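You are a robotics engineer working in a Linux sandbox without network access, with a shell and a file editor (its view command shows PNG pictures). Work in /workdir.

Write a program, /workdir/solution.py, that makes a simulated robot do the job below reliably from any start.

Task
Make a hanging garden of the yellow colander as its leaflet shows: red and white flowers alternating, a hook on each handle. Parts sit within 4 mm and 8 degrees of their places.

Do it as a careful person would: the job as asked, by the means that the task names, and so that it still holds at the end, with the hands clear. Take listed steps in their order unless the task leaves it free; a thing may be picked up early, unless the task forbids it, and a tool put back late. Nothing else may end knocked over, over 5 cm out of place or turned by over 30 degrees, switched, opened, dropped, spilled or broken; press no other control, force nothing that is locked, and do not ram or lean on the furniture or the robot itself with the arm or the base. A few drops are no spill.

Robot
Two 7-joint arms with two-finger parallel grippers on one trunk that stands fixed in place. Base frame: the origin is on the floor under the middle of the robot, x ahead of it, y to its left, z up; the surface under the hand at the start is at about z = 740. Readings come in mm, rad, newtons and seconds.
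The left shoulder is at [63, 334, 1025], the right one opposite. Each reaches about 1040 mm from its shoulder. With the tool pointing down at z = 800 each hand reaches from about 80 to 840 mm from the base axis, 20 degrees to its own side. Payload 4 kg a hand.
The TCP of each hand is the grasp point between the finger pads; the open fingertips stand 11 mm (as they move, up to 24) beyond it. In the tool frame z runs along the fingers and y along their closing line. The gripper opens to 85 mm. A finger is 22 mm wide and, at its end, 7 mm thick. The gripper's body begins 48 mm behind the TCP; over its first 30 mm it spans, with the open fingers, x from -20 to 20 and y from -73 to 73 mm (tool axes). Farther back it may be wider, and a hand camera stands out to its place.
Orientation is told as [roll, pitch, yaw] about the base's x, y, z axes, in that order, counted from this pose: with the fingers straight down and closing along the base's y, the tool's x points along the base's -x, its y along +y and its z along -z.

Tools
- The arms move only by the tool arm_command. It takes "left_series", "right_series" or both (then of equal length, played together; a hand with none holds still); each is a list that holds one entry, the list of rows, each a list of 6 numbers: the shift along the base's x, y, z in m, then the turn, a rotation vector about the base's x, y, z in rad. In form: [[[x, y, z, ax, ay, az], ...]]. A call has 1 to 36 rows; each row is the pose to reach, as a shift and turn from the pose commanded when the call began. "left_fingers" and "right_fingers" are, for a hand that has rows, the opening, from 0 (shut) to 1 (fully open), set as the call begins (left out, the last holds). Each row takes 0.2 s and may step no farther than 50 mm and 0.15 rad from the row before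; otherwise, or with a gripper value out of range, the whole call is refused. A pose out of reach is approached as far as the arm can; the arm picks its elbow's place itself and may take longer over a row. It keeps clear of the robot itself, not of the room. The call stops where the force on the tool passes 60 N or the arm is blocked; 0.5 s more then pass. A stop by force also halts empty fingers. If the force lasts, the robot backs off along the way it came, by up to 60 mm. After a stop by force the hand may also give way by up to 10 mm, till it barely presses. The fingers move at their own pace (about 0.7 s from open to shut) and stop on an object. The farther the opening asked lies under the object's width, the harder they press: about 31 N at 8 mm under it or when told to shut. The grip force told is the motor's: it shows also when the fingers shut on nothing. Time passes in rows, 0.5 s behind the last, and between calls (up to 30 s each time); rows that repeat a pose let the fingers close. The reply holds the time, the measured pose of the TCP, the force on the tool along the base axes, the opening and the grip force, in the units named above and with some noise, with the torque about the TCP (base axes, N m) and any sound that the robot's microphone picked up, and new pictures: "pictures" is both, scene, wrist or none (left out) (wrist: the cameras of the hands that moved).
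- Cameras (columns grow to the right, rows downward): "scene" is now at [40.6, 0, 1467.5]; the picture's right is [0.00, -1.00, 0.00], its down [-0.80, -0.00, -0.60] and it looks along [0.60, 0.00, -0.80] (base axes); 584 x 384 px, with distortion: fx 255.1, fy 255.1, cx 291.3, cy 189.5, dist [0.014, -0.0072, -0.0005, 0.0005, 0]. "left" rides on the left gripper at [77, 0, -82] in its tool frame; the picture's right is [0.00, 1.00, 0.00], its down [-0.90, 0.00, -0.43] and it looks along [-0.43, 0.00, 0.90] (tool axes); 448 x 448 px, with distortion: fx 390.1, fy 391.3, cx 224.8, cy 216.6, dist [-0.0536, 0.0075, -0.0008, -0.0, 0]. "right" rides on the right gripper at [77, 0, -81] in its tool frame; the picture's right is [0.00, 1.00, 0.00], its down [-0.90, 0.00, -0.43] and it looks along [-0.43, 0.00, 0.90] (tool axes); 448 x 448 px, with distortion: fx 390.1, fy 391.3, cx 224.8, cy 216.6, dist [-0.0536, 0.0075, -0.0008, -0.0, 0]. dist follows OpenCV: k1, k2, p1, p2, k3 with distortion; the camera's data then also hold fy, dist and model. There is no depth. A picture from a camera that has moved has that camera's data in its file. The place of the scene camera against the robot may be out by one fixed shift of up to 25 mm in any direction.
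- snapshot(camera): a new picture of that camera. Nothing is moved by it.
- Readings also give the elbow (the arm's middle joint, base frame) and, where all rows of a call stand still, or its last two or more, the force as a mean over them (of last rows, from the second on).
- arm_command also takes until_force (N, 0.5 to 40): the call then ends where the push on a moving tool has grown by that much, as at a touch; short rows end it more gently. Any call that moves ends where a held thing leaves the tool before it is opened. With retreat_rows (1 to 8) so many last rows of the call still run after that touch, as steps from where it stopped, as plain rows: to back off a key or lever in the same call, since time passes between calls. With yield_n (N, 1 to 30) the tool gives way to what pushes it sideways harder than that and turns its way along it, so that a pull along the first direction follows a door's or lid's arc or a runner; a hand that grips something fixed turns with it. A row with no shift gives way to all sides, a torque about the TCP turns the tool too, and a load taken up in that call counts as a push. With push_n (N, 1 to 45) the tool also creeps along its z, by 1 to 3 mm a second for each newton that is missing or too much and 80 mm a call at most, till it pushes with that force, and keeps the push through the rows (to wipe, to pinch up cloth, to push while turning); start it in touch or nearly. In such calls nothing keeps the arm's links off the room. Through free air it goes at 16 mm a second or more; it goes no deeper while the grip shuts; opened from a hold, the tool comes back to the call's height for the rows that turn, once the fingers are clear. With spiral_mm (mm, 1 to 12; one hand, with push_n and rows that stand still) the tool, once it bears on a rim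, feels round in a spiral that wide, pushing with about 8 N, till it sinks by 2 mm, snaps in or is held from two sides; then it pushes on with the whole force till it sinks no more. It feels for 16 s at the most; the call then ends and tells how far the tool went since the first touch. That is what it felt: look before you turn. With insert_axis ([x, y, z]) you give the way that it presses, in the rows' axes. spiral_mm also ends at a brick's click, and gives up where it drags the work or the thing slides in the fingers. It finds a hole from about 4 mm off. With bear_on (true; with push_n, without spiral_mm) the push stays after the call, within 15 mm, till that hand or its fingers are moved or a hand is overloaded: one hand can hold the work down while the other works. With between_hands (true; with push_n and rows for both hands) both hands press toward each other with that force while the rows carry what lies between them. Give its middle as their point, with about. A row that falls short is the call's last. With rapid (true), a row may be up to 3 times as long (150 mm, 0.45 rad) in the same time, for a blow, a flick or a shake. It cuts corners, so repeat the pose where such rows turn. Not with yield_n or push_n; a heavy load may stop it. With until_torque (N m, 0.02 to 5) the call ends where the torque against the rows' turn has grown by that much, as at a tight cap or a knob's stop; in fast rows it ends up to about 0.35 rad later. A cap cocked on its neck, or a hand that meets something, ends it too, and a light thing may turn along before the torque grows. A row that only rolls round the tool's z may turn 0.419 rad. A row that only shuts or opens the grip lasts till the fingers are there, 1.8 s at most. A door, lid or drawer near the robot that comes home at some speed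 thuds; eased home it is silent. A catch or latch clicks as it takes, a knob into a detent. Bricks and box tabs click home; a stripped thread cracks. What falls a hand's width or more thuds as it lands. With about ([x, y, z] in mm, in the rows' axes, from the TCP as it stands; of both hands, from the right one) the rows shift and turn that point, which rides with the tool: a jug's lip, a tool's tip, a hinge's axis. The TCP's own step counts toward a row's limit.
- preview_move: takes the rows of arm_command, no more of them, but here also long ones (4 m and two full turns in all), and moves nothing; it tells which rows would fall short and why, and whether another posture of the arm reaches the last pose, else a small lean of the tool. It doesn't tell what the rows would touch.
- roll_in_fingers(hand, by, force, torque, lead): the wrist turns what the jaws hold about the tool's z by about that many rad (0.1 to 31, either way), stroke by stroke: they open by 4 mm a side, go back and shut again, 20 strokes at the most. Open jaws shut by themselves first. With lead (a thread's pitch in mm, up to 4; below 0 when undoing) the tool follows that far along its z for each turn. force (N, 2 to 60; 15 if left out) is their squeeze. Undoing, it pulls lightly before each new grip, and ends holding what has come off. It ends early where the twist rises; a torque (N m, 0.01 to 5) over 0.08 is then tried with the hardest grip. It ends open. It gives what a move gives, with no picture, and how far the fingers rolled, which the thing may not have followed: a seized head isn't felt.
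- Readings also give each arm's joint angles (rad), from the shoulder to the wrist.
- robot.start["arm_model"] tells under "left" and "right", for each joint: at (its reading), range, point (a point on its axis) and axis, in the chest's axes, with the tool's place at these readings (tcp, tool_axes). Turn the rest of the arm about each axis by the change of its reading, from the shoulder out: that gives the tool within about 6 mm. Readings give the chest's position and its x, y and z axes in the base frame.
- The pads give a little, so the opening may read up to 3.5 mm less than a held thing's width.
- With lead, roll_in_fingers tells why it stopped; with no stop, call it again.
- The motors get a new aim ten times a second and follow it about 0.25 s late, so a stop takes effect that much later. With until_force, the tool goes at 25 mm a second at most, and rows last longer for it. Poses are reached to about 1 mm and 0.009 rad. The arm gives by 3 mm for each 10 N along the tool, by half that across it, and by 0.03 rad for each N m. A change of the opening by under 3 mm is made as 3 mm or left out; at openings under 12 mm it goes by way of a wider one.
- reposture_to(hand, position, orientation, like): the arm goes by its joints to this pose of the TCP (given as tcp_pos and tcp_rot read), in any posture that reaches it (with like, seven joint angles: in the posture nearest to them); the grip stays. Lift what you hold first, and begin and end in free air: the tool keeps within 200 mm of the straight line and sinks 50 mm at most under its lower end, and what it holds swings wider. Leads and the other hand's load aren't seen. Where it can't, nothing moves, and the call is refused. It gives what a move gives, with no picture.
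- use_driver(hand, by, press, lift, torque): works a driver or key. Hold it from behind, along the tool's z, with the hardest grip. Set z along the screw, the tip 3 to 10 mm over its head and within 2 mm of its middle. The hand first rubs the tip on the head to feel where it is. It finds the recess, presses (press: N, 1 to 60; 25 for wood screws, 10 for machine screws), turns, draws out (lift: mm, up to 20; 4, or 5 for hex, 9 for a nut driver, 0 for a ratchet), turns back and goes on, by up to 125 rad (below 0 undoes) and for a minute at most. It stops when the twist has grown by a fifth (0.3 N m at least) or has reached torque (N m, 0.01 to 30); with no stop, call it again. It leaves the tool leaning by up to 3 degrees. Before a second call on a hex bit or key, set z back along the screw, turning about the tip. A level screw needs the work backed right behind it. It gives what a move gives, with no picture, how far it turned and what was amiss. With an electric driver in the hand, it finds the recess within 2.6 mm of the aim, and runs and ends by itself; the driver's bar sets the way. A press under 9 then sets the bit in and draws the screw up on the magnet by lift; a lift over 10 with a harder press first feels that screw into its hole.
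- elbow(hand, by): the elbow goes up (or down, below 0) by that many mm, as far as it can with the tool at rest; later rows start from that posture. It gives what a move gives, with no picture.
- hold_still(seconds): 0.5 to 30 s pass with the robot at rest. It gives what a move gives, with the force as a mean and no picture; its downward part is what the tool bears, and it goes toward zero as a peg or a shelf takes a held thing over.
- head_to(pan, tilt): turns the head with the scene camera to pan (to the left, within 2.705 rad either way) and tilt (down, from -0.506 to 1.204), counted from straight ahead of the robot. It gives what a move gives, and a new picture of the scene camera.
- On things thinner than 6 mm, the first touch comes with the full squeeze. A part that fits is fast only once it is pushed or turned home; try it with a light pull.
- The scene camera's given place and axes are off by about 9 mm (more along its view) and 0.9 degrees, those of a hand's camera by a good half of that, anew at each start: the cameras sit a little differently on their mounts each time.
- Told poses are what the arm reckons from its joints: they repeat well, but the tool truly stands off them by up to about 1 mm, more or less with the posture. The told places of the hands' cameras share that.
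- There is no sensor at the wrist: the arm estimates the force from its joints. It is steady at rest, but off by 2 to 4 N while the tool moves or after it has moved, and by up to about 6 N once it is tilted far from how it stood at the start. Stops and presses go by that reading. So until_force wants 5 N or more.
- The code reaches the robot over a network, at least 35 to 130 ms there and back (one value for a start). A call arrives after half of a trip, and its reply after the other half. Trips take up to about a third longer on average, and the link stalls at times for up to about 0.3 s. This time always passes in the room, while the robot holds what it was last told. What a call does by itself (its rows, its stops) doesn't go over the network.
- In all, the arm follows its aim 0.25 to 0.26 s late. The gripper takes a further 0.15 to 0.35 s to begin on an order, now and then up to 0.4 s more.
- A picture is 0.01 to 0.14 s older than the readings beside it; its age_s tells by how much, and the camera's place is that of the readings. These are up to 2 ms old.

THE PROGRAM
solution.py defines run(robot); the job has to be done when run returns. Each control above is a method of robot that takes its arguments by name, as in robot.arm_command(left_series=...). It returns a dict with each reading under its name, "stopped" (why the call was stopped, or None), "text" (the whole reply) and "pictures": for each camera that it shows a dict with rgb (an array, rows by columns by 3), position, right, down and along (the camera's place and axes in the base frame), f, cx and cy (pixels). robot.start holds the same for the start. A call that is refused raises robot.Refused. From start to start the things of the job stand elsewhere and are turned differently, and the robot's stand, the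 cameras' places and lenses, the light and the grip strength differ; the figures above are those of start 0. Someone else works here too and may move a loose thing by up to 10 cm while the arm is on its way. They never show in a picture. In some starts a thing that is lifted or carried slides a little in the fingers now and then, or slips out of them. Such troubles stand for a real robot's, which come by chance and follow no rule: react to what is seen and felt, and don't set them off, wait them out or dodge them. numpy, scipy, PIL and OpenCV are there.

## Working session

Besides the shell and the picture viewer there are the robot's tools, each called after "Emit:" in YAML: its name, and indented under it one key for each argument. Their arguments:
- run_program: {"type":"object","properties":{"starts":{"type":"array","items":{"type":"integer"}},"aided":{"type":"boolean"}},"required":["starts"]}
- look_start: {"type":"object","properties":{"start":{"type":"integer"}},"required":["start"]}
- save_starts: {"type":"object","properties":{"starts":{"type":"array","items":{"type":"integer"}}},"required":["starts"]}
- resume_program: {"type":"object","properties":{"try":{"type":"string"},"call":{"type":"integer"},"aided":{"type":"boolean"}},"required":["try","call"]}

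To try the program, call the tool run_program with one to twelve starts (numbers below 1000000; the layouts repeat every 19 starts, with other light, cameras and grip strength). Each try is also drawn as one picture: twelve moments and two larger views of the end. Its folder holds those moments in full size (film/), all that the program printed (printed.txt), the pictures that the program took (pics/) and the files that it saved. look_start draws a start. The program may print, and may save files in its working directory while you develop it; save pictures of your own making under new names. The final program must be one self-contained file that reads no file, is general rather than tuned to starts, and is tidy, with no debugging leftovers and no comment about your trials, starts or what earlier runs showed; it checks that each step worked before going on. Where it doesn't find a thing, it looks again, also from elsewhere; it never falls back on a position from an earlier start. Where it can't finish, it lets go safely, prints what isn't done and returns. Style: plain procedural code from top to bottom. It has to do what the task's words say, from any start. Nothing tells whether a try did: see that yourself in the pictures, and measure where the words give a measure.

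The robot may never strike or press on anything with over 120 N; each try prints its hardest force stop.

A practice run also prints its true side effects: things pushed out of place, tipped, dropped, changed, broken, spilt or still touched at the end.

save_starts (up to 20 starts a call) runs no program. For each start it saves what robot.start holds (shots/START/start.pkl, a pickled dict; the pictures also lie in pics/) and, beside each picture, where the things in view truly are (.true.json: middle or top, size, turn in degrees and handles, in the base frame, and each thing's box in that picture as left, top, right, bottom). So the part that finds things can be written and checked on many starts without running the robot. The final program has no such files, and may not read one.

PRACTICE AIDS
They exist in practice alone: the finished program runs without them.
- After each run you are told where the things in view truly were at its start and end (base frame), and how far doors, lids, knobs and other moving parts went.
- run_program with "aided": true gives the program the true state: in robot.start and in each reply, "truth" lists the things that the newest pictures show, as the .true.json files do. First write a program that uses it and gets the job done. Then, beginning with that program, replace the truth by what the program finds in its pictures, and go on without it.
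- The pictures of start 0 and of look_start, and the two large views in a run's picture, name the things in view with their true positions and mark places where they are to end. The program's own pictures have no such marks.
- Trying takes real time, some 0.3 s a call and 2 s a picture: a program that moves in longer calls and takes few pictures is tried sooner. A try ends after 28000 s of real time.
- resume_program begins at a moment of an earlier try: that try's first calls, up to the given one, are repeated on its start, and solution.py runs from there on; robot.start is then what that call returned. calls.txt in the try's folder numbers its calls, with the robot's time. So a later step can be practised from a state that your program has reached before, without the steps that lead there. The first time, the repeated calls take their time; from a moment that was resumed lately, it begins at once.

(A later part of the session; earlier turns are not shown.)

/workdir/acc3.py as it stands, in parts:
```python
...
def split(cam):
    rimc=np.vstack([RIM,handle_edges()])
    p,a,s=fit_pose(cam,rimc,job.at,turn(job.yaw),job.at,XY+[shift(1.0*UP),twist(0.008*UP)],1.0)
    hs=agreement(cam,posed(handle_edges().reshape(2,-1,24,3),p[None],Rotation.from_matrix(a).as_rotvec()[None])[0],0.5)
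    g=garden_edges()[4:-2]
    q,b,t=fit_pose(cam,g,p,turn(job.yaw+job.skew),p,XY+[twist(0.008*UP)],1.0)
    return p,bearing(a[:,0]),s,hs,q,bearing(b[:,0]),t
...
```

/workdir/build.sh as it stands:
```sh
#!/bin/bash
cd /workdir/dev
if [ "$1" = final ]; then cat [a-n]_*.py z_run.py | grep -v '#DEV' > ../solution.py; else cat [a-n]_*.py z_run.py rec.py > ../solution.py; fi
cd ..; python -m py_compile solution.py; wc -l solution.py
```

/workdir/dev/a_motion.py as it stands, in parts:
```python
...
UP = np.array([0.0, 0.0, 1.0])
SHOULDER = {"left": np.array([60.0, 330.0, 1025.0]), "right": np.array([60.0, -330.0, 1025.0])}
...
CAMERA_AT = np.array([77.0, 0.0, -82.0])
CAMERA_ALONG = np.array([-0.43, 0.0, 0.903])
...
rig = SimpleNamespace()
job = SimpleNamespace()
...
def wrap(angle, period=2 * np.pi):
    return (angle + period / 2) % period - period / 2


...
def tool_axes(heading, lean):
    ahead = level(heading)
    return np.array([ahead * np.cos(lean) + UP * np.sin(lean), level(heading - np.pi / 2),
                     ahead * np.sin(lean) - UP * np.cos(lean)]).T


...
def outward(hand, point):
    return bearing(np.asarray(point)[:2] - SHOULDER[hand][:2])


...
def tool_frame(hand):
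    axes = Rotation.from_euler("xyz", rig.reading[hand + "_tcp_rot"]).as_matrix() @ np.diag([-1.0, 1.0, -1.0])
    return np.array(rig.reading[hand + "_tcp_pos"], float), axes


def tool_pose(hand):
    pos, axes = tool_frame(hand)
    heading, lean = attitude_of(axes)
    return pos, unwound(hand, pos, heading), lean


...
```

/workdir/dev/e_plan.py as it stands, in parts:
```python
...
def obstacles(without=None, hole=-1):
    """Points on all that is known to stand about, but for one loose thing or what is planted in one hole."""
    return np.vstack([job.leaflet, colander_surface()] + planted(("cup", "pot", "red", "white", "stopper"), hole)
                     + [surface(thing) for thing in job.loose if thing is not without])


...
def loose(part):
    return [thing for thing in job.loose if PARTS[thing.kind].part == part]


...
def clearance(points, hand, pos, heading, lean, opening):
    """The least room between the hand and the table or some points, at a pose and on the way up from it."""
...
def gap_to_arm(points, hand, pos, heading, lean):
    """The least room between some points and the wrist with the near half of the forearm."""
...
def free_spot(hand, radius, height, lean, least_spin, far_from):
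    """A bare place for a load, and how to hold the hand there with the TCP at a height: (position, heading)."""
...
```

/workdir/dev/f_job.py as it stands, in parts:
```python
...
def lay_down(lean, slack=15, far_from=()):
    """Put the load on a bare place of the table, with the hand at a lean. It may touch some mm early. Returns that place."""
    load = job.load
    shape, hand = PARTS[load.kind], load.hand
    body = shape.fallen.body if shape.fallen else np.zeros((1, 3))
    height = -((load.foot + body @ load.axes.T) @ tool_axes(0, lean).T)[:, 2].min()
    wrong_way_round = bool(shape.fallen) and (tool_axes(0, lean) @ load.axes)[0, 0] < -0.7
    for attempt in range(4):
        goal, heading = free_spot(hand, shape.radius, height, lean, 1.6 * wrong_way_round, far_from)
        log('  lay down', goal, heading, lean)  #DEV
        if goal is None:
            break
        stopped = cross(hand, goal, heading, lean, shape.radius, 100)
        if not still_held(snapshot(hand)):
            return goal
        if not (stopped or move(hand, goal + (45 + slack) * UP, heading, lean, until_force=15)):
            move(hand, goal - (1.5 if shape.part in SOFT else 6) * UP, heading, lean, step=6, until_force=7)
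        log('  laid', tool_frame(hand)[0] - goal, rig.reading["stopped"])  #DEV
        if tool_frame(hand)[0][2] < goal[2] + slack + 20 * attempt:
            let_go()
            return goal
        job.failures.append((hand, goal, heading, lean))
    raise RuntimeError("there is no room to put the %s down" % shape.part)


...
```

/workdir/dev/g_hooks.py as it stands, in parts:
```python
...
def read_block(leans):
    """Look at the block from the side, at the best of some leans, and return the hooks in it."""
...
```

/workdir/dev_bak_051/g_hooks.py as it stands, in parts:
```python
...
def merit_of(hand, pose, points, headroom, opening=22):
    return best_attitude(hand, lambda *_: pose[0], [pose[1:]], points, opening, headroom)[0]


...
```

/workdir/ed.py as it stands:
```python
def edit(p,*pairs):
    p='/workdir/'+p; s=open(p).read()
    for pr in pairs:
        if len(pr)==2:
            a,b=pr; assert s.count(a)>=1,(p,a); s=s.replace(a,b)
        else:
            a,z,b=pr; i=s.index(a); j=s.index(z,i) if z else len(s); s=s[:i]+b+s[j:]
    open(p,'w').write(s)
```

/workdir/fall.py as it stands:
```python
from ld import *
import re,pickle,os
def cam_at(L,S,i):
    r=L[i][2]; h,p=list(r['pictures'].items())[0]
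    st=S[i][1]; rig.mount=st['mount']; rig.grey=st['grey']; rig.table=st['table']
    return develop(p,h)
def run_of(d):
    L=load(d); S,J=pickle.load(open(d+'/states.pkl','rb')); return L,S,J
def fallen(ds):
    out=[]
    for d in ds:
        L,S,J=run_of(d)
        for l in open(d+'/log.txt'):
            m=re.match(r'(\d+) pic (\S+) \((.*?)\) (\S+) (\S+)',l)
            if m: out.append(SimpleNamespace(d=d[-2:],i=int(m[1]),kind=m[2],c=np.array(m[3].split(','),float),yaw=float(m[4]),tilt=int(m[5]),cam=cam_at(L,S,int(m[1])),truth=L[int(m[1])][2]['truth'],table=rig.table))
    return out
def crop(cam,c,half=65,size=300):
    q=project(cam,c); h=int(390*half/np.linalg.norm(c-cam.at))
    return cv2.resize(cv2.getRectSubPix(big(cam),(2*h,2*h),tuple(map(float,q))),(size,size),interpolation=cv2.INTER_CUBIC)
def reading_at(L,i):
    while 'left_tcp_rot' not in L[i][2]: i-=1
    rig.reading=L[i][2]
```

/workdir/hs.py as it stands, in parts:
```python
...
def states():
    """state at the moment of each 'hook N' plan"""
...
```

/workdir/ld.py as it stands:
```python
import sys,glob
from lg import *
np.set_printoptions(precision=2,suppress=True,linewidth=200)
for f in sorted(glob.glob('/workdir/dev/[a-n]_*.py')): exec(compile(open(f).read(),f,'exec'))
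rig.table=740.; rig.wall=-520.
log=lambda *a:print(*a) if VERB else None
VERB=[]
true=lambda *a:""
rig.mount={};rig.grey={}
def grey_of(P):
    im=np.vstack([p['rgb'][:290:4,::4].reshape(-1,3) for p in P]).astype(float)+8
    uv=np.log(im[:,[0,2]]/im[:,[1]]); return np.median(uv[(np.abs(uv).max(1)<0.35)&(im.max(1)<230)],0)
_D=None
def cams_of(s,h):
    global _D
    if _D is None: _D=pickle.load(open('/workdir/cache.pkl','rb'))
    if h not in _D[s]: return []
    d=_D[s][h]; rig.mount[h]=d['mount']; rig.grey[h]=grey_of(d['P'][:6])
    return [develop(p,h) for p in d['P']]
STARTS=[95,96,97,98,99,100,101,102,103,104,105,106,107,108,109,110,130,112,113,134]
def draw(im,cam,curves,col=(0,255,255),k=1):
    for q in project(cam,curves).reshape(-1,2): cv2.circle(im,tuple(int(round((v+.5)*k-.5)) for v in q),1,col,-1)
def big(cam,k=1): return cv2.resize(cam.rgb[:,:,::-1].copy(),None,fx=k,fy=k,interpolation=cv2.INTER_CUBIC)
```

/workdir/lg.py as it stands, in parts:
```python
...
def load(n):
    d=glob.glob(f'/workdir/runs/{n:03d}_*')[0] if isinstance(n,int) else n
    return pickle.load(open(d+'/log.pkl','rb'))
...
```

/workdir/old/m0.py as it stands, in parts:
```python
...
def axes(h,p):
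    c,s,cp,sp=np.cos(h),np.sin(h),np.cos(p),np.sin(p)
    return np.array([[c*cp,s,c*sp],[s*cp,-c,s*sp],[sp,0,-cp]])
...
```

```bash
cd /workdir; cat > tgap.py <<'E'
from fall import *
import sys
for d in sys.argv[1:]:
    if not os.path.exists(d+'/states.pkl'): continue
    L,S,J=run_of(d); keys=sorted(S); worst=[]
    job.leaflet=J['leaflet']; job.clutter=J['clutter']
    for i,(n,k,r) in enumerate(L):
        ks=[q for q in keys if q<=i]
        if not ks or 'left_tcp_rot' not in r: continue
        j,rr=S[ks[-1]]
        if 'at' not in j or len(j['loose'])<1 and not j['done']: continue
        vars(job).update(j); vars(rig).update(rr); rig.reading=r
        pts=obstacles()
        for h in rig.out:
            pos,hd,ln=tool_pose(h)
            wr=pos-309.5*tool_frame(h)[1][:,2]
            if wr[2]>rig.table+380: continue
            sp=np.vstack([np.linspace(pos-190*tool_frame(h)[1][:,2],wr,5),np.linspace(wr,r[h+'_elbow'],8)])
            worst.append((round(gap_to_arm(pts,h,pos,hd,ln)),round(cdist(pts,sp).min()-50),round(cdist(job.clutter,sp).min(initial=999)-50),i,h[0],round(ln,2)))
    print(d[5:],sorted(worst)[:1],sorted(worst,key=lambda w:w[1])[:1],sorted(worst,key=lambda w:w[2])[:1])
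E
python tgap.py runs/037_* runs/046_* runs/065_* runs/063* runs/060*
```

```text
037_start49 [(79, 79, 253, 188, 'l', np.float64(0.3))] [(79, 79, 342, 107, 'l', np.float64(0.31))] [(147, 147, 82, 605, 'r', np.float64(1.15))]
037_start50 [(18, 18, 325, 519, 'r', np.float64(0.61))] [(18, 18, 325, 519, 'r', np.float64(0.61))] [(213, 213, 57, 540, 'r', np.float64(1.3))]
037_start51 [(73, 73, 438, 149, 'l', np.float64(0.3))] [(73, 73, 438, 149, 'l', np.float64(0.3))] [(174, 174, 95, 638, 'r', np.float64(1.3))]
037_start52 [(40, 40, 387, 108, 'l', np.float64(0.59))] [(40, 40, 387, 108, 'l', np.float64(0.59))] [(146, 147, 117, 311, 'r', np.float64(0.15))]
037_start53 [(74, 74, 388, 112, 'l', np.float64(0.3))] [(74, 74, 388, 112, 'l', np.float64(0.3))] [(230, 230, 70, 709, 'r', np.float64(-1.8))]
037_start55 [(63, 63, 493, 511, 'r', np.float64(0.3))] [(63, 63, 493, 511, 'r', np.float64(0.3))] [(121, 122, 146, 95, 'l', np.float64(0.3))]
037_start56 [(74, 74, 268, 109, 'l', np.float64(0.3))] [(74, 74, 269, 107, 'l', np.float64(0.31))] [(118, 118, 127, 477, 'r', np.float64(0.3))]
037_start57 [(73, 73, 373, 107, 'l', np.float64(0.31))] [(73, 73, 373, 107, 'l', np.float64(0.31))] [(96, 95, 148, 481, 'r', np.float64(0.85))]
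037_start58 [(30, 30, 447, 657, 'l', np.float64(0.15))] [(30, 30, 447, 657, 'l', np.float64(0.15))] [(144, 145, 169, 145, 'l', np.float64(0.3))]
037_start59 [(61, 61, 252, 658, 'l', np.float64(0.3))] [(61, 61, 252, 658, 'l', np.float64(0.3))] [(142, 142, 161, 119, 'l', np.float64(0.3))]
037_start60 [(74, 75, 475, 107, 'l', np.float64(0.3))] [(75, 75, 475, 105, 'l', np.float64(0.3))] [(146, 147, 107, 499, 'l', np.float64(0.3))]
037_start61 [(30, 30, 504, 816, 'r', np.float64(1.5))] [(30, 30, 505, 812, 'r', np.float64(1.5))] [(317, 317, 110, 816, 'l', np.float64(1.64))]
046_start62 [(52, 52, 386, 149, 'l', np.float64(0.46))] [(52, 52, 386, 149, 'l', np.float64(0.46))] [(144, 145, 135, 163, 'l', np.float64(0.3))]
046_start63 [(47, 47, 552, 564, 'r', np.float64(0.29))] [(47, 47, 552, 564, 'r', np.float64(0.29))] [(145, 145, 149, 122, 'l', np.float64(0.3))]
046_start64 [(74, 74, 425, 117, 'l', np.float64(0.31))] [(74, 74, 425, 117, 'l', np.float64(0.31))] [(142, 142, 124, 103, 'l', np.float64(0.3))]
046_start65 [(74, 75, 409, 106, 'l', np.float64(0.3))] [(74, 75, 409, 106, 'l', np.float64(0.3))] [(130, 131, 117, 93, 'l', np.float64(0.3))]
046_start66 [(75, 75, 264, 108, 'l', np.float64(0.3))] [(75, 75, 264, 108, 'l', np.float64(0.3))] [(93, 93, 106, 295, 'r', np.float64(0.72))]
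046_start67 [(53, 54, 669, 618, 'r', np.float64(1.0))] [(53, 54, 669, 618, 'r', np.float64(1.0))] [(144, 144, 193, 121, 'l', np.float64(0.3))]
046_start68 [(29, 29, 394, 514, 'l', np.float64(1.03))] [(29, 29, 394, 514, 'l', np.float64(1.03))] [(146, 147, 92, 562, 'l', np.float64(0.3))]
046_start69 [(-18, -17, 334, 654, 'r', np.float64(1.3))] [(-18, -17, 334, 654, 'r', np.float64(1.3))] [(236, 236, 55, 758, 'r', np.float64(1.31))]
046_start70 [(90, 90, 476, 108, 'l', np.float64(0.3))] [(90, 90, 476, 108, 'l', np.float64(0.3))] [(280, 280, 56, 564, 'r', np.float64(1.03))]
046_start71 [(57, 57, 250, 687, 'r', np.float64(1.51))] [(57, 57, 251, 678, 'r', np.float64(1.51))] [(320, 321, 103, 685, 'l', np.float64(-1.49))]
046_start72 [(72, 72, 452, 165, 'l', np.float64(0.3))] [(72, 72, 452, 165, 'l', np.float64(0.3))] [(138, 138, 96, 150, 'l', np.float64(0.3))]
046_start74 [(62, 62, 443, 505, 'r', np.float64(0.3))] [(62, 62, 443, 505, 'r', np.float64(0.3))] [(118, 118, 120, 389, 'r', np.float64(0.3))]
065_start119 [(54, 55, 436, 110, 'l', np.float64(0.45))] [(55, 55, 436, 109, 'l', np.float64(0.45))] [(144, 145, 135, 123, 'l', np.float64(0.3))]
065_start120 [(53, 53, 364, 318, 'r', np.float64(0.72))] [(53, 53, 364, 318, 'r', np.float64(0.72))] [(144, 145, 148, 120, 'l', np.float64(0.3))]
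065_start123 [(73, 73, 205, 109, 'l', np.float64(0.31))] [(73, 73, 205, 109, 'l', np.float64(0.31))] [(87, 87, 107, 313, 'r', np.float64(0.45))]
065_start124 [(60, 59, 333, 94, 'l', np.float64(0.3))] [(60, 59, 333, 94, 'l', np.float64(0.3))] [(143, 144, 152, 272, 'r', np.float64(0.3))]
063_start114 [(64, 64, 371, 113, 'l', np.float64(1.38))] [(64, 64, 371, 113, 'l', np.float64(1.38))] [(130, 131, 133, 62, 'r', np.float64(0.3))]
060_start64 [(60, 60, 397, 216, 'l', np.float64(0.2))] [(60, 60, 397, 216, 'l', np.float64(0.2))] [(144, 145, 72, 410, 'l', np.float64(1.2))]
```

```bash
cd /workdir; cat > /tmp/t.py <<'E'
import sys; sys.path.insert(0,'/workdir')
from fall import *
for d,i in (('046_start69',654),('037_start50',519),('046_start68',514),('037_start58',657)):
    L,S,J=run_of('runs/'+d); k=max(q for q in S if q<=i); j,rr=S[k]
    job.leaflet=J['leaflet']; job.clutter=J['clutter']; vars(job).update(j); vars(rig).update(rr); rig.reading=r=L[i][2]
    pts=obstacles()
    for h in rig.out:
        pos,hd,ln=tool_pose(h); wr=pos-309.5*tool_frame(h)[1][:,2]
        sp=np.vstack([np.linspace(pos-190*tool_frame(h)[1][:,2],wr,5),np.linspace(wr,r[h+'_elbow'],8)])
        D=cdist(pts,sp); a,b=np.unravel_index(D.argmin(),D.shape)
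        print(d,h,pos,round(hd,2),round(ln,2),'pt',pts[a],'spine',b,sp[b],'col',job.at,len(job.done),job.hung)
    print(''.join(l[:170]+'\n' for l in open('runs/'+d+'/log.txt').read().split('\n') if l and l.split()[0].isdigit() and i-14<int(l.split()[0])<i+6))
E
python /tmp/t.py
```

```text
046_start69 right [ 485.2 -346.8  867.5] -1.75 1.3 pt [560.35 -93.1  929.48] spine 3 [531.36 -80.99 941.  ] col [544.34 -34.32 739.48] 14 []
641   close [0.7 -1.0 0.0] 0.42 
645   grip 42.40 2.50 [0.1 -0.2 0.3]
647   lay down [480.0 -350.0 789.8] 4.54 1.33
653   held 10455 10559 
654   laid [5.2 3.2 77.7] stopped in row 5 (right hand): the arm was blocked (hand on something outside); the commanded pose is now the measured one
654   lay down [480.0 -320.0 789.8] 1.75 1.33

037_start50 right [744.9 166.8 779.8] 0.69 0.61 pt [602.29  49.46 928.74] spine 1 [648.11  87.6  960.65] col [544.1  -32.8  738.74] 15 []
507   garden [-0.5 0.4] -0.13 0.27
507   seated [0.4 0.1 0.0] 0.00 0.68 0.05 
507 stopper None [755.0 174.5] right [40.0 30.0] 0.60 0.60 25.87 44.78 780.40
514   seen ([-1.3 -0.8 0.0], 0.70)
516   close [-0.3 -0.2 0.0] 0.73 
520   grip 15.80 25.80 [-0.2 0.3 0.2]
524   held 1206 False 
524   garden [-0.6 -1.0] 0.69 0.21

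046_start68 left [ 389.7 -160.6  790.2] -2.62 1.03 pt [545.09  47.01 930.4 ] spine 7 [ 559.55   15.04 1000.93] col [473.42 114.58 740.4 ] 14 []
502   close [0.7 0.2 0.0] 0.37 
506   grip 42.00 1.80 [0.2 0.5 0.1]
508   lay down [390.0 -161.0 791.2] 3.67 1.03
512   held 4377 4439 
514   laid [-0.3 0.4 -1.0] None

037_start58 left [744.9  37.7 778.5] -0.0 0.15 pt [646.75  41.01 928.7 ] spine 0 [717.45  38.09 966.51] col [545.24  28.67 738.7 ] 15 []
653   seen ([-0.1 -0.2 0.0], 0.65)
655   close [-0.6 -0.3 0.0] 0.52 
659   grip 16.10 13.70 [0.7 0.6 0.1]
```

```bash
cd /workdir; cat dev/g_hooks.py
```

```text
# ---------------------------------------------------------------- hooks: where they are, and how to hold them

def half_hook(radius):
    """A curve round one loop and down to the middle of the hook."""
    arc = np.array([(radius * np.cos(angle), 0, radius * np.sin(angle)) for angle in np.linspace(-0.1, np.pi + 0.73, 21)])
    return np.vstack([arc, arc[-1] + np.outer(np.arange(1, 6) / 5, (7.45, 0, -8.33))])


def hook_grip(heading, lean, width, aside, depth):
    """A hook's pose in the tool's frame, given the hand's attitude in the hook's frame."""
    return SimpleNamespace(foot=np.array([aside, 0, fingertip(width) - depth]), axes=tool_axes(heading, lean).T,
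                           width=width, lean=lean)


# A hook's frame lies at the centre of the loop that is held, with x toward that loop's tip and z away from the
# other loop. It is hung with the back of the loop pinched, which leaves the eye free. Where it stands too far
# off for that, or lies flat, the fingers span the loop instead, and the other hand takes it over.
HOOK = np.array([half_hook(10), -half_hook(10) - 30 * UP])
HOOK_TOP = np.array([half_hook(radius) for radius in (10, 8, 12)])
HOOK_EDGES = np.array([end * (half_hook(radius) + 15 * UP) for radius in (8, 12) for end in (1, -1)])
OTHER_END = np.diag([-1.0, 1.0, -1.0])
PINCHES = [hook_grip(np.arccos(side), side * lean, 4, side * 15.5, 4)
           for side in (1, -1) for lean in np.arange(-1.4, 0.61, 0.1)]
SPANS = [hook_grip(side * np.pi / 2, lean, 24, 0, depth) for side in (1, -1)
         for lean, depth in ((1.3, 7), (np.pi / 2, 2.3), (-np.pi / 2, 2.3))]
LEANS = np.arange(-2.1, 2.11, 0.1)
PARTS["hook"] = SimpleNamespace(part="hook", radius=40, jaws=(24, 42, 15), fallen=SimpleNamespace(body=HOOK.reshape(-1, 3)))


def holding(grip, loop, axes):
    """The pose of a hand that has a hook in a grip, when the hook has a given pose."""
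    tool = axes @ grip.axes.T
    return (loop - tool @ grip.foot, *attitude_of(tool))


def on_handle(side, outside=0.0, above=0.0, tip=0.0):
    """The pose of a hook whose loop is centred on a handle's bar, or stands off from there. Its top may tip inward."""
    out = job.yaw + side * np.pi
    axes = Rotation.from_euler("ZY", [out + np.pi, tip]).as_matrix()
    return job.at + 136.6 * level(out) + 126 * UP + axes @ (-outside, 0, above), axes


def plan_hanging(hand, grips, side):
    """For each grip, its merit for hanging a hook on a handle, and how far the hook is tipped to ease the reach."""
    points, bar, plans = obstacles(), on_handle(side)[0], np.full((len(grips), 2), -np.inf)
    points = points[(points[:, 2] > bar[2] + 14) | (np.linalg.norm((points - bar)[:, :2], axis=1) > 70)]
    for (k, grip), tip in product(enumerate(grips), (0.0, 0.06, -0.06, 0.12, -0.12, 0.18, 0.24, 0.3, 0.36, 0.42)):
        if (grip.width < 10 and plans[k, 0] < 20 - 20 * abs(tip)
                and reaches(hand, *holding(grip, *on_handle(side, 22, 45, tip)))):
            merit = merit_of(hand, holding(grip, *on_handle(side, tip=tip)), points, 35) - 20 * abs(tip)
            plans[k] = max(tuple(plans[k]), (merit, tip))
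    return plans.T


def plan_hook(hooks, side):
    """The hook, hand and grip that suit both the hook's place and the handle, or at least its place."""
    plans, points = [], obstacles(job.block)
    for hand in SHOULDER:
        for grip, hanging in zip(PINCHES + SPANS, plan_hanging(hand, PINCHES + SPANS, side)[0]):
            for hook in hooks:
                pos, _, lean = pose = holding(grip, hook.at, hook.axes)
                lowest = pos[2] - fingertip(grip.width) * np.cos(lean) - 11 * abs(np.sin(lean))
                if abs((hook.axes @ grip.axes[1])[2]) < 0.1 and lowest > hook.floor:
                    merit = merit_of(hand, pose, points, 35, grip.width + 18)
                    plans += [(merit + max(hanging, -5) - 5 * abs(lean), hook, hand, grip)] * int(merit > 0)
    if not plans:
        raise RuntimeError("no hook was found within reach")
    return max(plans, key=lambda plan: plan[0])[1:]


def top_agreement(cam, curves, slack):
    """How well a picture shows a hook's top, both as a marked wire and by its two edges."""
    return (wire_agreement(cam, curves[:, :1], slack) + agreement(cam, curves[:, 1:], 0.7 * slack)) / 2


def hooks_in_block(cam, block):
    """The hooks that a picture from the side shows in the block's slots, upright or tipped over."""
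    hooks, tips = [], np.arange(-1.2, 1.21, 0.1)
    outline = standing(PARTS["block"].outline, np.array([(*block.at[:2], block.yaw)]), rig.table)[0]
    for pivot in block.at + 15 * UP + np.outer([32.5, -32.5], level(block.yaw)):
        turns = Rotation.from_euler("ZY", lattice([block.yaw, block.yaw + np.pi], tips))
        curves = posed(HOOK_TOP + 30 * UP, np.tile(pivot, (len(turns), 1)), turns.as_rotvec())
        best, fits = top_agreement(cam, curves, 2.0).reshape(2, -1).argmax(1), []
        for axes in turns.as_matrix().reshape(2, -1, 3, 3)[[0, 1, 0, 1], [*best, len(tips) // 2, len(tips) // 2]]:
            along = level(bearing(axes[:, 0]))
            fits.append(fit_pose(cam, HOOK_TOP, pivot + 30 * axes[:, 2], axes, pivot,
                                 [shift(0.3 * along), twist(0.02 * along), twist(0.03 * axes[:, 1])], 0.8, top_agreement))
        place, axes, score = max(fits, key=lambda fit: fit[2] + 0.1 * fit[1][2, 2])
        heading, tip, _ = Rotation.from_matrix(axes).as_euler("ZYX")
        log('  slot', (place - pivot) @ turn(heading), tip, [f[2] for f in fits], true('hook', pivot + 30 * UP))  #DEV
        if score > 0.21 + 0.1 * abs(tip):
            axes = Rotation.from_euler("ZY", [block.yaw + np.pi * (np.cos(heading - block.yaw) < 0), tip]).as_matrix()
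            loop = place - axes[:, 1] * ((place - pivot) @ axes[:, 1])
            hooks.append(SimpleNamespace(at=loop, axes=axes, floor=rig.table + 27, marks=outline - loop))
    return hooks


def read_block(leans):
    """Look at the block from the side, at the best of some leans, and return the hooks in it."""
    for least in (0.38, 0.3, 0.22, 0.15):
        look_for("block", job.block.at if job.block else job.at)
        if not loose("block"):
            break
        block = job.block = loose("block")[0]
        target, points, choices = block.at + 35 * UP, obstacles(), []
        for hand, lean in product(SHOULDER, leans):
            heading = outward(hand, target) + wrap(block.yaw + np.pi / 2 - outward(hand, target), np.pi)
            pos = target - tool_axes(heading, lean) @ (CAMERA_AT + CAMERA_ALONG * 230)
            choices.append((merit_of(hand, (pos, heading, lean), points, 100, 85) + 20 * lean, hand, heading, lean))
        _, hand, heading, lean = max(choices)
        cam = mark_wires(view(hand, target, 230, heading - outward(hand, target), lean))
        place, axes, score = fit_pose(cam, PARTS["block"].outline, block.at, turn(block.yaw), block.at,
                                      [shift((2, 0, 0)), shift((0, 2, 0)), twist(0.02 * UP)], 1.8)
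        log('  block', hand, lean, place - block.at, score)  #DEV
        if score > least:
            block.at, block.yaw = place, bearing(axes[:, 0])
            return hooks_in_block(cam, block)
        forget(block)
    return []


def hook_lying(cam):
    """What looks most like a hook flat on the table, as its middle, its axes and a score."""
    pixels = np.argwhere(cam.edges.any(2) & ~silhouettes(cam, [job.leaflet, colander_surface()]))[:, ::-1]
    spots = unproject(cam, np.vstack([pixels, [[224, 224]]]), rig.table + 2)
    spots = np.unique(np.round(spots / 3), axis=0) * (3, 3, 0) + (rig.table + 2) * UP
    on_table = (np.abs(spots[:, 0] - 600) < 360) & (spots[:, 1] > rig.wall + 15) & (spots[:, 1] < job.at[1] + 420)
    spots = np.vstack([spots[on_table], job.at])
    turns = Rotation.from_euler("ZX", lattice(np.arange(0, np.pi, 0.17), [np.pi / 2, -np.pi / 2])).as_matrix()
    wire = HOOK[:, ::2] + 15 * UP
    starts = [spots[agreement(cam, spots[:, None, None] + wire @ axes.T, 1.5).argmax()] for axes in turns]
    return max((fit_pose(cam, HOOK_EDGES, start, axes, start, [shift((1, 0, 0)), shift((0, 1, 0)), twist(0.04 * UP)], 1.0)
                for start, axes in zip(starts, turns)), key=lambda fit: fit[2])


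def find_hooks():
    """The hooks in the block, or else one that has fallen on the table, once for each of its loops."""
    hooks = read_block((1.3, 1.15, 1.0, 0.8)) or read_block((0.9, 0.75))
    around = [("right", *(job.at + 200 * level(angle))[:2], 0, LOOK_DOWN) for angle in AROUND[::9]]
    for stop in sorted(around + SURVEY + CORNERS, key=lambda stop: apart(stop[1:], job.lost_at)):
        if hooks:
            break
        middle, axes, score = hook_lying(survey(*stop))
        log('  flat hook', middle, score, true('hook', middle))  #DEV
        if score > 0.25:
            middle, axes, score = hook_lying(view(stop[0], middle, 380))
            log('  closer', middle, score, true('hook', middle))  #DEV
        hooks = [SimpleNamespace(at=middle + 15 * end[:, 2], axes=end, floor=rig.table - 2,
                                 marks=(HOOK_EDGES - 15 * UP) @ end.T) for end in (axes, axes @ OTHER_END) if score > 0.4]
    return hooks


def grip_hook(hand, grip):
    """Shut the fingers on a hook. If they have it, it becomes the load."""
    width = set_fingers(hand, max(grip.width - 9, 0))
    log('  hook grip', width)  #DEV
    if not 0.8 * grip.width - 1.2 < width < grip.width + 3:
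        set_fingers(hand, grip.width + 18)
        return False
    job.load = SimpleNamespace(kind="hook", hand=hand, foot=grip.foot, axes=grip.axes, width=width,
                               passes=job.load.passes + 1 if job.load else 0)
    return True


def take_hook(hook, hand, grip):
    """Grip a hook where it stands or lies, and lift it."""
    goal, heading, lean = holding(grip, hook.at, hook.axes)
    above = within_reach(hand, goal + 50 * UP, heading, lean)
    if cross(hand, goal, heading, lean) or move_exactly(hand, above, heading, lean):
        return
    place, _, score = fit_pose(snapshot(hand), hook.marks, hook.at, np.eye(3), hook.at,
                               [shift((1, 0, 0)), shift((0, 1, 0)), twist(0.01 * UP)], 1.0)
    log('  close', place - hook.at, score)  #DEV
    if score < 0.22:
        return
    goal = goal + place - hook.at
    set_fingers(hand, grip.width + 18)
    if not move(hand, goal + 25 * UP, heading, lean, until_force=8):
        move_exactly(hand, goal + 25 * UP, heading, lean)
        move(hand, goal, heading, lean, step=5, until_force=8)
        log('  lift', tool_frame(hand)[0] - goal, rig.reading["stopped"])  #DEV
        if tool_frame(hand)[0][2] < goal[2] + 3:
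            grip_hook(hand, grip)
    move(hand, goal + 35 * UP, step=8)


# ---------------------------------------------------------------- hooks: from hand to hand, and onto a handle

def hook_held():
    if job.load and rig.reading[job.load.hand + "_opening"] < job.load.width - 2:
        log('  LOST hook')  #DEV
        job.load, job.lost_at = None, tool_frame(job.load.hand)[0]
    return job.load is not None


def meeting_places():
    """Points above the table, beside the colander."""
    places = lattice([-220, 220, -150, 150], [480, 400], [340, 270])[:, [1, 0, 2]] + (0, job.at[1], rig.table)
    return places[(places[:, 1] > -340) & (places[:, 1] < 420)]


def plan_showing():
    """Poses in which one hand holds the hook flat to the other's camera, if it can be with no garden behind it."""
    load, points = job.load, obstacles()
    hand, side = load.hand, np.sign(SHOULDER[load.hand][1])
    views = [(loop, side * facing) for facing in (np.pi / 2, 1.2, 1.95, 0.8) for loop in meeting_places()]
    for loop, facing in sorted(views, key=lambda pair: apart(pair[0] + 300 * level(pair[1]), job.at) < 260):
        looking = loop - 15 * UP - tool_axes(facing, 1.45) @ (CAMERA_AT + CAMERA_ALONG * 170), facing, 1.45
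        if all(merit_of(OTHER[hand], backed(looking, back), points, 0, 85) > 15 for back in (90, 0)):
            choices = []
            for heading, lean in product(facing + AROUND[::9], LEANS):
                axes = tool_axes(heading, lean) @ load.axes
                if abs(axes[:, 1] @ level(facing)) > 0.98 and abs(axes[2, 2]) > 0.7:
                    ease = axes[2, 2] - 0.2 * abs(lean - 0.2) - 0.2 * abs(wrap(heading + 0.8 * side))
                    choices.append((ease, holding(load, loop, axes)))
            for _, showing in sorted(choices, key=lambda choice: -choice[0]):
                if merit_of(hand, showing, points, 75) > 15:
                    return showing, looking
    raise RuntimeError("the hook cannot be shown to the other hand")


def measure_hook():
    """Show the hook to the other hand's camera, and measure how it sits in the fingers."""
    load, ((pos, *attitude), looking) = job.load, plan_showing()
    hand, other = load.hand, OTHER[load.hand]
    log('  showing', pos, attitude, looking)  #DEV
    if cross(hand, pos + 75 * UP, *attitude, 15, 70) or move(hand, pos + 75 * UP, *attitude) or not hook_held():
        return
    rig.out.add(other)
    set_fingers(other, 85)
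    if not (swing(other, *backed(looking, 90)) or move(other, *looking, settle=3)):
        behind = snapshot(other)
        move(hand, pos, *attitude, step=20, settle=3)
        cam, (pos, tool) = mark_wires(snapshot(other), behind), tool_frame(hand)
        loop, axes = pos + tool @ load.foot, tool @ load.axes
        fits = [fit_pose(cam, HOOK, loop, axes @ turn(flip), loop - 15 * axes[:, 2],
                         [shift(2.5 * axes[:, 0]), shift(2.5 * axes[:, 2]), twist(0.08 * axes[:, 1])], 2.0, wire_agreement)
                for flip in (0, np.pi)]
        place, turned, score = max(fits, key=lambda fit: fit[2])
        log('  shown', (place - loop) @ axes, np.degrees(Rotation.from_matrix(axes.T @ turned).as_rotvec()), [f[2] for f in fits], true('hook', loop - 15 * axes[:, 2] - 27 * UP))  #DEV
        if score > 0.25:
            load.foot, load.axes = (place - pos) @ tool, tool.T @ turned
    back_off(other, 90)


def plan_meeting(side):
    """The grip in which the other hand takes over the hook by its free loop, and the poses of both hands."""
    load, taker, points = job.load, OTHER[job.load.hand], obstacles()
    giver = np.vstack([lattice(np.linspace(x0, x1, 5), np.linspace(-y, y, 7), np.linspace(z0, z1, 7))
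                       for x0, x1, y, z0, z1 in hand_boxes(load.width)])
    giver = ((giver - load.foot) @ load.axes + 30 * UP) @ OTHER_END
    rooms = np.array([gap_to_hand(giver @ grip.axes.T + grip.foot, 22) for grip in PINCHES])
    merits = (np.maximum(plan_hanging(taker, PINCHES, side)[0], 0) + np.minimum(rooms, 14)
              - [5 * abs(grip.lean) for grip in PINCHES])
    turns = [tool_axes(*attitude) @ load.axes for attitude in product(AROUND, LEANS)]
    upright = [axes for axes in turns if abs(axes[2, 1]) < 0.055]
    for grip in [PINCHES[k] for k in np.argsort(-merits) if rooms[k] > 6]:
        def ease(axes):
            """High where each hand comes from its own side, not from below, and with its camera up."""
            tools = {load.hand: axes @ load.axes.T, taker: axes @ OTHER_END @ grip.axes.T}
            return (tools["right"][1, 2] - tools["left"][1, 2] - 2 * max(tools["right"][2, 2], tools["left"][2, 2], -0.2)
                    + 0.1 * (tools["right"][2, 0] + tools["left"][2, 0]))

        easiest = [axes for axes in sorted(upright, key=ease)[:-25:-1] if ease(axes) > 0.1]
        for axes, loop in product(easiest, meeting_places()):
            poses = {load.hand: holding(load, loop, axes), taker: holding(grip, loop - 30 * axes[:, 2], axes @ OTHER_END)}
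            if all(merit_of(hand, backed(pose, back), points, 0) > 19 for hand, pose in poses.items() for back in (70, 0)):
                log('hand over', ease(axes), grip.lean, grip.foot, poses['left'], poses['right'])  #DEV
                return grip, poses
    raise RuntimeError("the hook cannot be passed to the other hand")


def hand_over(side):
    giver, taker, width = job.load.hand, OTHER[job.load.hand], job.load.width
    grip, poses = plan_meeting(side)
    park(taker)
    set_fingers(taker, 22)
    if swing(giver, *poses[giver]) or move_exactly(giver, *poses[giver]) or not hook_held():
        return
    rig.out.add(taker)
    if not (swing(taker, *backed(poses[taker], 70)) or move_exactly(taker, *backed(poses[taker], 25), step=15)):
        move(taker, *poses[taker], step=6, until_force=8)
        log('  met', tool_frame(taker)[0] - poses[taker][0], tool_frame(giver)[0] - poses[giver][0], rig.reading["stopped"])  #DEV
        if np.linalg.norm(tool_frame(taker)[0] - poses[taker][0]) < 3 and grip_hook(taker, grip):
            log('  both', rig.reading["left_contact_force"], rig.reading["right_contact_force"])  #DEV
            set_fingers(giver, width + 18)
    back_off(OTHER[job.load.hand], 70)


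def find_handle(cam, side):
    """Shift the colander's place so that a handle lies where a picture shows it. False if it shows none."""
    curves = np.vstack([handle_edges()[:6], RIM[::4] @ turn(-np.pi / 4).T]) @ turn(side * np.pi).T
    place, _, score = fit_pose(cam, curves, job.at, turn(job.yaw), job.at, [shift((1.5, 0, 0)), shift((0, 1.5, 0))], 1.2)
    log('  handle', place - job.at, score, true('colander', place))  #DEV
    job.at = place if score > 0.35 else job.at
    return score > 0.35


def look_at_handle(side):
    """Carry the hook to where the hand's camera sees a handle past the fingers. False if it is not seen there."""
    load = job.load
    high, *attitude = holding(load, *on_handle(side, 0, 125, load.tip))
    sight, along = on_handle(side)[0] - high - tool_axes(*attitude) @ CAMERA_AT, tool_axes(*attitude) @ CAMERA_ALONG
    pos = within_reach(load.hand, high + (sight - along * sight[2] / min(along[2], -0.6)) * (1, 1, 0), *attitude)
    stopped = cross(load.hand, pos, *attitude, 15, 70) or move(load.hand, pos, *attitude, settle=3)
    return not stopped and find_handle(snapshot(load.hand), side)


def hang(side):
    """Carry the hook to a handle and thread its loop over the bar. False if it did not get there."""
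    load, hand = job.load, job.load.hand

    def pose(outside, above):
        return holding(load, *on_handle(side, outside, above, load.tip))

    if not look_at_handle(side) and hook_held():
        refind_colander(OTHER[hand])
        look_at_handle(side)
    if not hook_held():
        return False
    for above in (125, 60, 45):
        if move(hand, within_reach(hand, *pose(22, above)), *pose(22, above)[1:], step=20):
            return False
    find_handle(snapshot(hand), side)
    way = [(22, 28), (13.2, 17.8), (3.9, 7.3), (np.clip(16.5 - abs(load.foot[0]), 0.5, 3), -1)]
    move_exactly(hand, *pose(*way[0]), step=8)
    for k, offset in enumerate(way[1:]):
        if (move(hand, *pose(*offset), step=4, until_force=6) and k < 2) or not hook_held():
            log('  BLOCKED', k, rig.reading[hand + "_contact_force"])  #DEV
            for offset in way[k::-1] + [(22, 45)]:
                move(hand, *pose(*offset), step=6)
            return False
        log('  in', rig.reading["stopped"], rig.reading[hand + "_contact_force"])  #DEV
    job.load = None
    return True


def hook_on_handle(cam, side):
    """How far from the middle of a handle a picture shows a hook, or None if it shows none."""
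    find_handle(mark_wires(cam), side)
    loop, axes = on_handle(side, 0, -4.25)
    freedoms = [shift(3 * axes[:, 1]), twist(0.05 * UP)]
    place, _, score = fit_pose(cam, HOOK[:1], loop, axes, loop, freedoms, 1.5, wire_agreement)
    log('  hung', (place - loop) @ axes, score, true('hook', loop - 42 * UP))  #DEV
    return apart(place, loop) if score > 0.22 else None


def hook_hangs(side):
    """Whether a look from above, from one side or another, shows a hook on a handle."""
    bar = on_handle(side)[0]
    hand = min(SHOULDER, key=lambda hand: apart(SHOULDER[hand], bar))
    return any(hook_on_handle(view(hand, bar, 260, spin), side) is not None for spin in (0.0, 1.0, -1.0))


def leave_hook(side, grip):
    """Let go of a hung hook and look at it, sliding it to the handle's middle if need be. False if it is not there."""
    for _ in range(3):
        set_fingers(grip.hand, 18)
        move(grip.hand, *holding(grip, *on_handle(side, 1, 45, grip.tip)), step=10)
        set_fingers(grip.hand, 85)
        off = hook_on_handle(snapshot(grip.hand), side)
        if off is None or off < 2.2:
            break
        set_fingers(grip.hand, 2 * off + 18)
        move(grip.hand, *holding(grip, *on_handle(side, 1, -2, grip.tip)), step=8, until_force=6)
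        set_fingers(grip.hand, 0)
    return off is not None or hook_hangs(side)


def hang_hook(side):
    """Bring a hook to one handle, passing it from hand to hand where one grip does not serve all the way.

    That turns it upside down, so it is passed back once if the first hand can hang it.
    """
    job.lost_at = on_handle(side)[0]
    for _ in range(12):
        if not hook_held():
            for hand in SHOULDER:
                if rig.reading[hand + "_opening"] < 60:
                    set_fingers(hand, 85)
            plan = plan_hook(find_hooks(), side)
            log('hook', side, plan[1], plan[2].lean, plan[2].foot, rig.reading["time_s"])  #DEV
            take_hook(*plan)
            if not job.load:
                job.failures.append((plan[1], *holding(plan[2], plan[0].at, plan[0].axes)))
        if hook_held():
            measure_hook()
        if hook_held():
            grip = job.load
            (merit,), (grip.tip,) = plan_hanging(grip.hand, [grip], side)
            log('  hanging', grip.hand, grip.passes, merit, grip.tip)  #DEV
            if merit < 3 or (grip.passes == 1 and plan_hanging(OTHER[grip.hand], PINCHES, side)[0].max() > 12):
                hand_over(side)
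            elif hang(side) and leave_hook(side, grip):
                job.hung.append(side)
                return
    raise RuntimeError("a hook could not be hung")
```

```bash
cd /workdir; cat > tfree.py <<'E'
from fall import *
import sys,time
from multiprocessing import Pool
def one(d):
    if not os.path.exists(d+'/states.pkl'): return ''
    L,S,J=run_of(d); keys=sorted(S); out=d[5:]+' '
    job.leaflet=J['leaflet']; job.clutter=J['clutter']
    for nd in (3,9):
        ks=[k for k in keys if len(S[k][0]['done'])==nd]
        if not ks: continue
        j,rr=S[ks[0]]; vars(job).update(j); vars(rig).update(rr); reading_at(L,ks[0])
        for h in ('right','left'):
            rig.reading=dict(rig.reading,**{h+'_tcp_pos':[550,-250 if h=='right' else 150,830]})
            out+=' |'+h[0]
            for lean,ls in ((1.47,0),(1.3,0),(1.1,0),(0.3,0),(0.3,1.6),(-0.45,0),(0.9,1.6)):
                t=time.time(); pos,hd=free_spot(h,30,46,lean,ls,())
                out+=' '+('N' if pos is None else '%d'%min(99,clearance(obstacles(),h,pos,hd,lean,75)))+('(%d)'%(time.time()-t) if time.time()-t>3 else '')
    return out
if __name__=='__main__':
    with Pool(4) as p:
        for o in p.imap(one,sys.argv[1:]): print(o)
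E
nproc; OMP_NUM_THREADS=1 python tfree.py runs/037_* runs/046_start6[2-9]
```

```text
2
037_start49  |r 6 21 15 30 24 20 18 |l 6 21 22 28 56 69 56 |r 6 21 23 49 47 32 24 |l 6 21 22 27 55 69 56
037_start50  |r 6 19 34 54 36 20 19 |l 6 21 28 39 23 41 56 |r 6 21 28 39 37 35 32 |l 6 21 28 39 23 40 56
037_start51  |r 6 19 34 43 19 22 56 |l 6 21 41 48 21 21 56 |r 6 21 26 47 38 33 21 |l 6 21 41 47 20 20 56
037_start52  |r 6 15 15 52 47 22 20 |l 6 20 41 39 23 52 56 |r 6 17 20 45 47 29 27 |l 6 21 41 40 45 24 56
037_start53  |r 6 18 18 37 51 69 16 |l 6 21 40 38 20 29 56 |r 6 21 21 41 39 22 21 |l 6 21 40 38 20 29 56
037_start55  |r 6 21 16 26 26 69 22 |l 6 21 41 46 54 65 56 |r 6 21 26 42 42 56 25 |l 6 21 41 46 53 65 56
037_start56  |r 6 21 41 63 60 23 19 |l 6 21 41 58 53 33 56 |r 6 21 22 66 63 23 30 |l 6 21 41 58 53 33 56
037_start57  |r 6 21 40 48 56 69 25 |l 6 21 41 49 54 30 56 |r 6 21 28 54 38 30 21 |l 6 21 41 50 55 32 56
037_start58  |r 6 18 19 46 31 69 18 |l 6 21 41 41 45 25 56 |r 6 19 20 38 37 24 17 |l 6 21 41 37 47 20 56
037_start59  |r 6 17 19 37 33 23 15 |l 6 21 41 30 21 52 56 |r 6 21 39 64 38 17 36 |l 6 21 19 30 21 52 56
037_start60  |r 6 15 23 64 55 23 16 |l 6 21 41 50 45 22 56 |r 6 18 18 48 47 20 18 |l 6 21 41 51 45 24 56
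037_start61  |r 6 19 19 28 32 20 19 |l 6 21 22 39 60 24 56 |r 6 19 19 64 34 22 27 |l 6 21 23 39 60 24 56
046_start62  |r 6 21 31 46 34 18 15 |l 6 20 41 28 21 65 56 |r 6 21 17 59 42 27 15 |l 6 20 41 28 20 65 56
046_start63  |r 6 15 16 38 37 28 N |l 6 18 18 32 58 26 56 |r 6 16 17 37 41 26 16 |l 6 21 33 31 58 25 56
046_start64  |r 6 21 15 40 21 19 22 |l 6 21 41 45 34 38 56 |r 6 21 27 48 33 22 24 |l 6 21 41 43 32 37 56
046_start65  |r 6 21 41 52 36 23 23 |l 6 19 20 62 65 29 56 |r 6 21 24 40 44 23 27 |l 6 20 20 62 65 30 56
046_start66  |r 6 21 41 29 30 69 56 |l 6 21 41 73 73 69 56 |r 6 21 41 41 37 26 56 |l 6 21 41 73 73 69 56
046_start67  |r 6 21 29 30 20 63 18 |l 6 21 17 39 48 69 56 |r 6 21 17 37 36 23 19 |l 6 21 17 39 47 69 56
046_start68  |r 6 21 17 32 24 19 17 |l 6 21 23 27 56 69 56 |r 6 21 25 35 35 31 25 |l 6 21 24 28 56 69 56
046_start69  |r 6 20 34 53 34 19 19 |l 6 21 30 41 25 42 56 |r 6 21 26 39 37 32 33 |l 6 21 30 41 25 43 56
```

```bash
cd /workdir; grep -h "  block " runs/037_*/log.txt runs/046_*/log.txt runs/034_*/log.txt | awk '{print $3,$4}' | sort | uniq -c; python - <<'E'
from ed import edit
edit('dev/f_job.py',
('''    """Put the load on a bare place of the table, with the hand at a lean. It may touch some mm early. Returns that place."""
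''','''    """Put the load on a bare place of the table, with the hand at a lean, or at less if there is no room for that.

    It may touch some mm early. Returns that place.
    """
'''),
('''    height = -((load.foot + body @ load.axes.T) @ tool_axes(0, lean).T)[:, 2].min()
    wrong_way_round = bool(shape.fallen) and (tool_axes(0, lean) @ load.axes)[0, 0] < -0.7
    for attempt in range(4):
''','''    for attempt in range(5):
        height = -((load.foot + body @ load.axes.T) @ tool_axes(0, lean).T)[:, 2].min()
        wrong_way_round = bool(shape.fallen) and attempt < 2 and (tool_axes(0, lean) @ load.axes)[0, 0] < -0.7
'''),
('''        if goal is None:
            break
        stopped = cross''','''        if goal is None:
            lean *= 0.8
            continue
        stopped = cross'''))
edit('dev/g_hooks.py',('read_block((1.3, 1.15, 1.0, 0.8)) or read_block((0.9, 0.75))','read_block((1.3, 1.15, 1.0, 0.8, 0.3)) or read_block((0.9, 0.75, 0.3))'))
E
cat > tblock.py <<'E'
from fall import *
import sys
for d in sys.argv[1:]:
    if not os.path.exists(d+'/states.pkl'): continue
    L,S,J=run_of(d); job.leaflet=J['leaflet']; job.clutter=J['clutter']
    ks=[k for k in sorted(S) if len(S[k][0]['done'])==16 and any(t.kind=='block' for t in S[k][0]['loose'])]
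    if not ks: continue
    j,rr=S[ks[0]]; vars(job).update(j); vars(rig).update(rr); reading_at(L,ks[0])
    block=loose('block')[0]; target, points = block.at + 35 * UP, obstacles()
    for leans in ((1.3,1.15,1.0,0.8,0.3),(0.9,0.75,0.3)):
        choices=[]
        for hand, lean in product(SHOULDER, leans):
            heading = outward(hand, target) + wrap(block.yaw + np.pi / 2 - outward(hand, target), np.pi)
            pos = target - tool_axes(heading, lean) @ (CAMERA_AT + CAMERA_ALONG * 230)
            choices.append((round(float(merit_of(hand, (pos, heading, lean), points, 100, 85) + 20 * lean),0), hand[0], lean))
        print(d[5:] if len(leans)>3 else '',sorted(choices)[::-1][:2],end=' ')
    print()
E
python tblock.py runs/037_* runs/046_*; ./build.sh
```

```text
      6 left 1.30
      1 right 1.00
     17 right 1.15
     41 right 1.30
037_start49 [(49.0, 'r', 1.15), (47.0, 'l', 1.3)]  [(44.0, 'r', 0.9), (42.0, 'l', 0.9)] 
037_start50 [(52.0, 'r', 1.3), (49.0, 'r', 1.15)]  [(44.0, 'r', 0.9), (41.0, 'r', 0.75)] 
037_start51 [(52.0, 'r', 1.3), (49.0, 'r', 1.15)]  [(44.0, 'r', 0.9), (41.0, 'r', 0.75)] 
037_start52 [(52.0, 'r', 1.3), (51.0, 'l', 1.3)]  [(44.0, 'r', 0.9), (41.0, 'r', 0.75)] 
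037_start53 [(52.0, 'r', 1.3), (49.0, 'r', 1.15)]  [(44.0, 'r', 0.9), (41.0, 'r', 0.75)] 
037_start55 [(52.0, 'r', 1.3), (51.0, 'l', 1.3)]  [(44.0, 'r', 0.9), (41.0, 'r', 0.75)] 
037_start56 [(49.0, 'r', 1.15), (46.0, 'r', 1.0)]  [(44.0, 'r', 0.9), (41.0, 'r', 0.75)] 
037_start57 [(51.0, 'r', 1.3), (48.0, 'r', 1.15)]  [(43.0, 'r', 0.9), (40.0, 'r', 0.75)] 
037_start58 [(52.0, 'r', 1.3), (50.0, 'l', 1.3)]  [(44.0, 'r', 0.9), (41.0, 'r', 0.75)] 
037_start59 [(49.0, 'r', 1.15), (46.0, 'r', 1.0)]  [(44.0, 'r', 0.9), (41.0, 'r', 0.75)] 
037_start60 [(51.0, 'r', 1.3), (51.0, 'l', 1.3)]  [(43.0, 'r', 0.9), (43.0, 'l', 0.9)] 
037_start61 [(51.0, 'r', 1.3), (51.0, 'l', 1.3)]  [(43.0, 'r', 0.9), (43.0, 'l', 0.9)] 
046_start62 [(52.0, 'r', 1.3), (50.0, 'l', 1.3)]  [(44.0, 'r', 0.9), (41.0, 'r', 0.75)] 
046_start63 [(49.0, 'r', 1.15), (46.0, 'r', 1.0)]  [(44.0, 'r', 0.9), (41.0, 'r', 0.75)] 
046_start64 [(51.0, 'r', 1.3), (51.0, 'l', 1.3)]  [(43.0, 'r', 0.9), (43.0, 'l', 0.9)] 
046_start65 [(51.0, 'l', 1.3), (48.0, 'r', 1.15)]  [(43.0, 'r', 0.9), (43.0, 'l', 0.9)] 
046_start66 [(49.0, 'r', 1.15), (46.0, 'r', 1.0)]  [(44.0, 'r', 0.9), (41.0, 'r', 0.75)] 
046_start67 [(47.0, 'r', 1.3), (47.0, 'r', 1.15)]  [(43.0, 'r', 0.9), (43.0, 'l', 0.9)] 
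046_start68 [(50.0, 'l', 1.3), (49.0, 'r', 1.15)]  [(44.0, 'r', 0.9), (42.0, 'l', 0.9)] 
046_start69 [(52.0, 'r', 1.3), (49.0, 'r', 1.15)]  [(44.0, 'r', 0.9), (41.0, 'r', 0.75)] 
046_start70 [(-inf, 'r', 1.3), (-inf, 'r', 1.15)]  [(-inf, 'r', 0.9), (-inf, 'r', 0.75)] 
046_start71 [(52.0, 'r', 1.3), (51.0, 'l', 1.3)]  [(44.0, 'r', 0.9), (41.0, 'r', 0.75)] 
046_start72 [(52.0, 'r', 1.3), (49.0, 'r', 1.15)]  [(44.0, 'r', 0.9), (41.0, 'r', 0.75)] 
046_start74 [(52.0, 'r', 1.3), (51.0, 'l', 1.3)]  [(44.0, 'r', 0.9), (41.0, 'r', 0.75)] 
2007 solution.py
```

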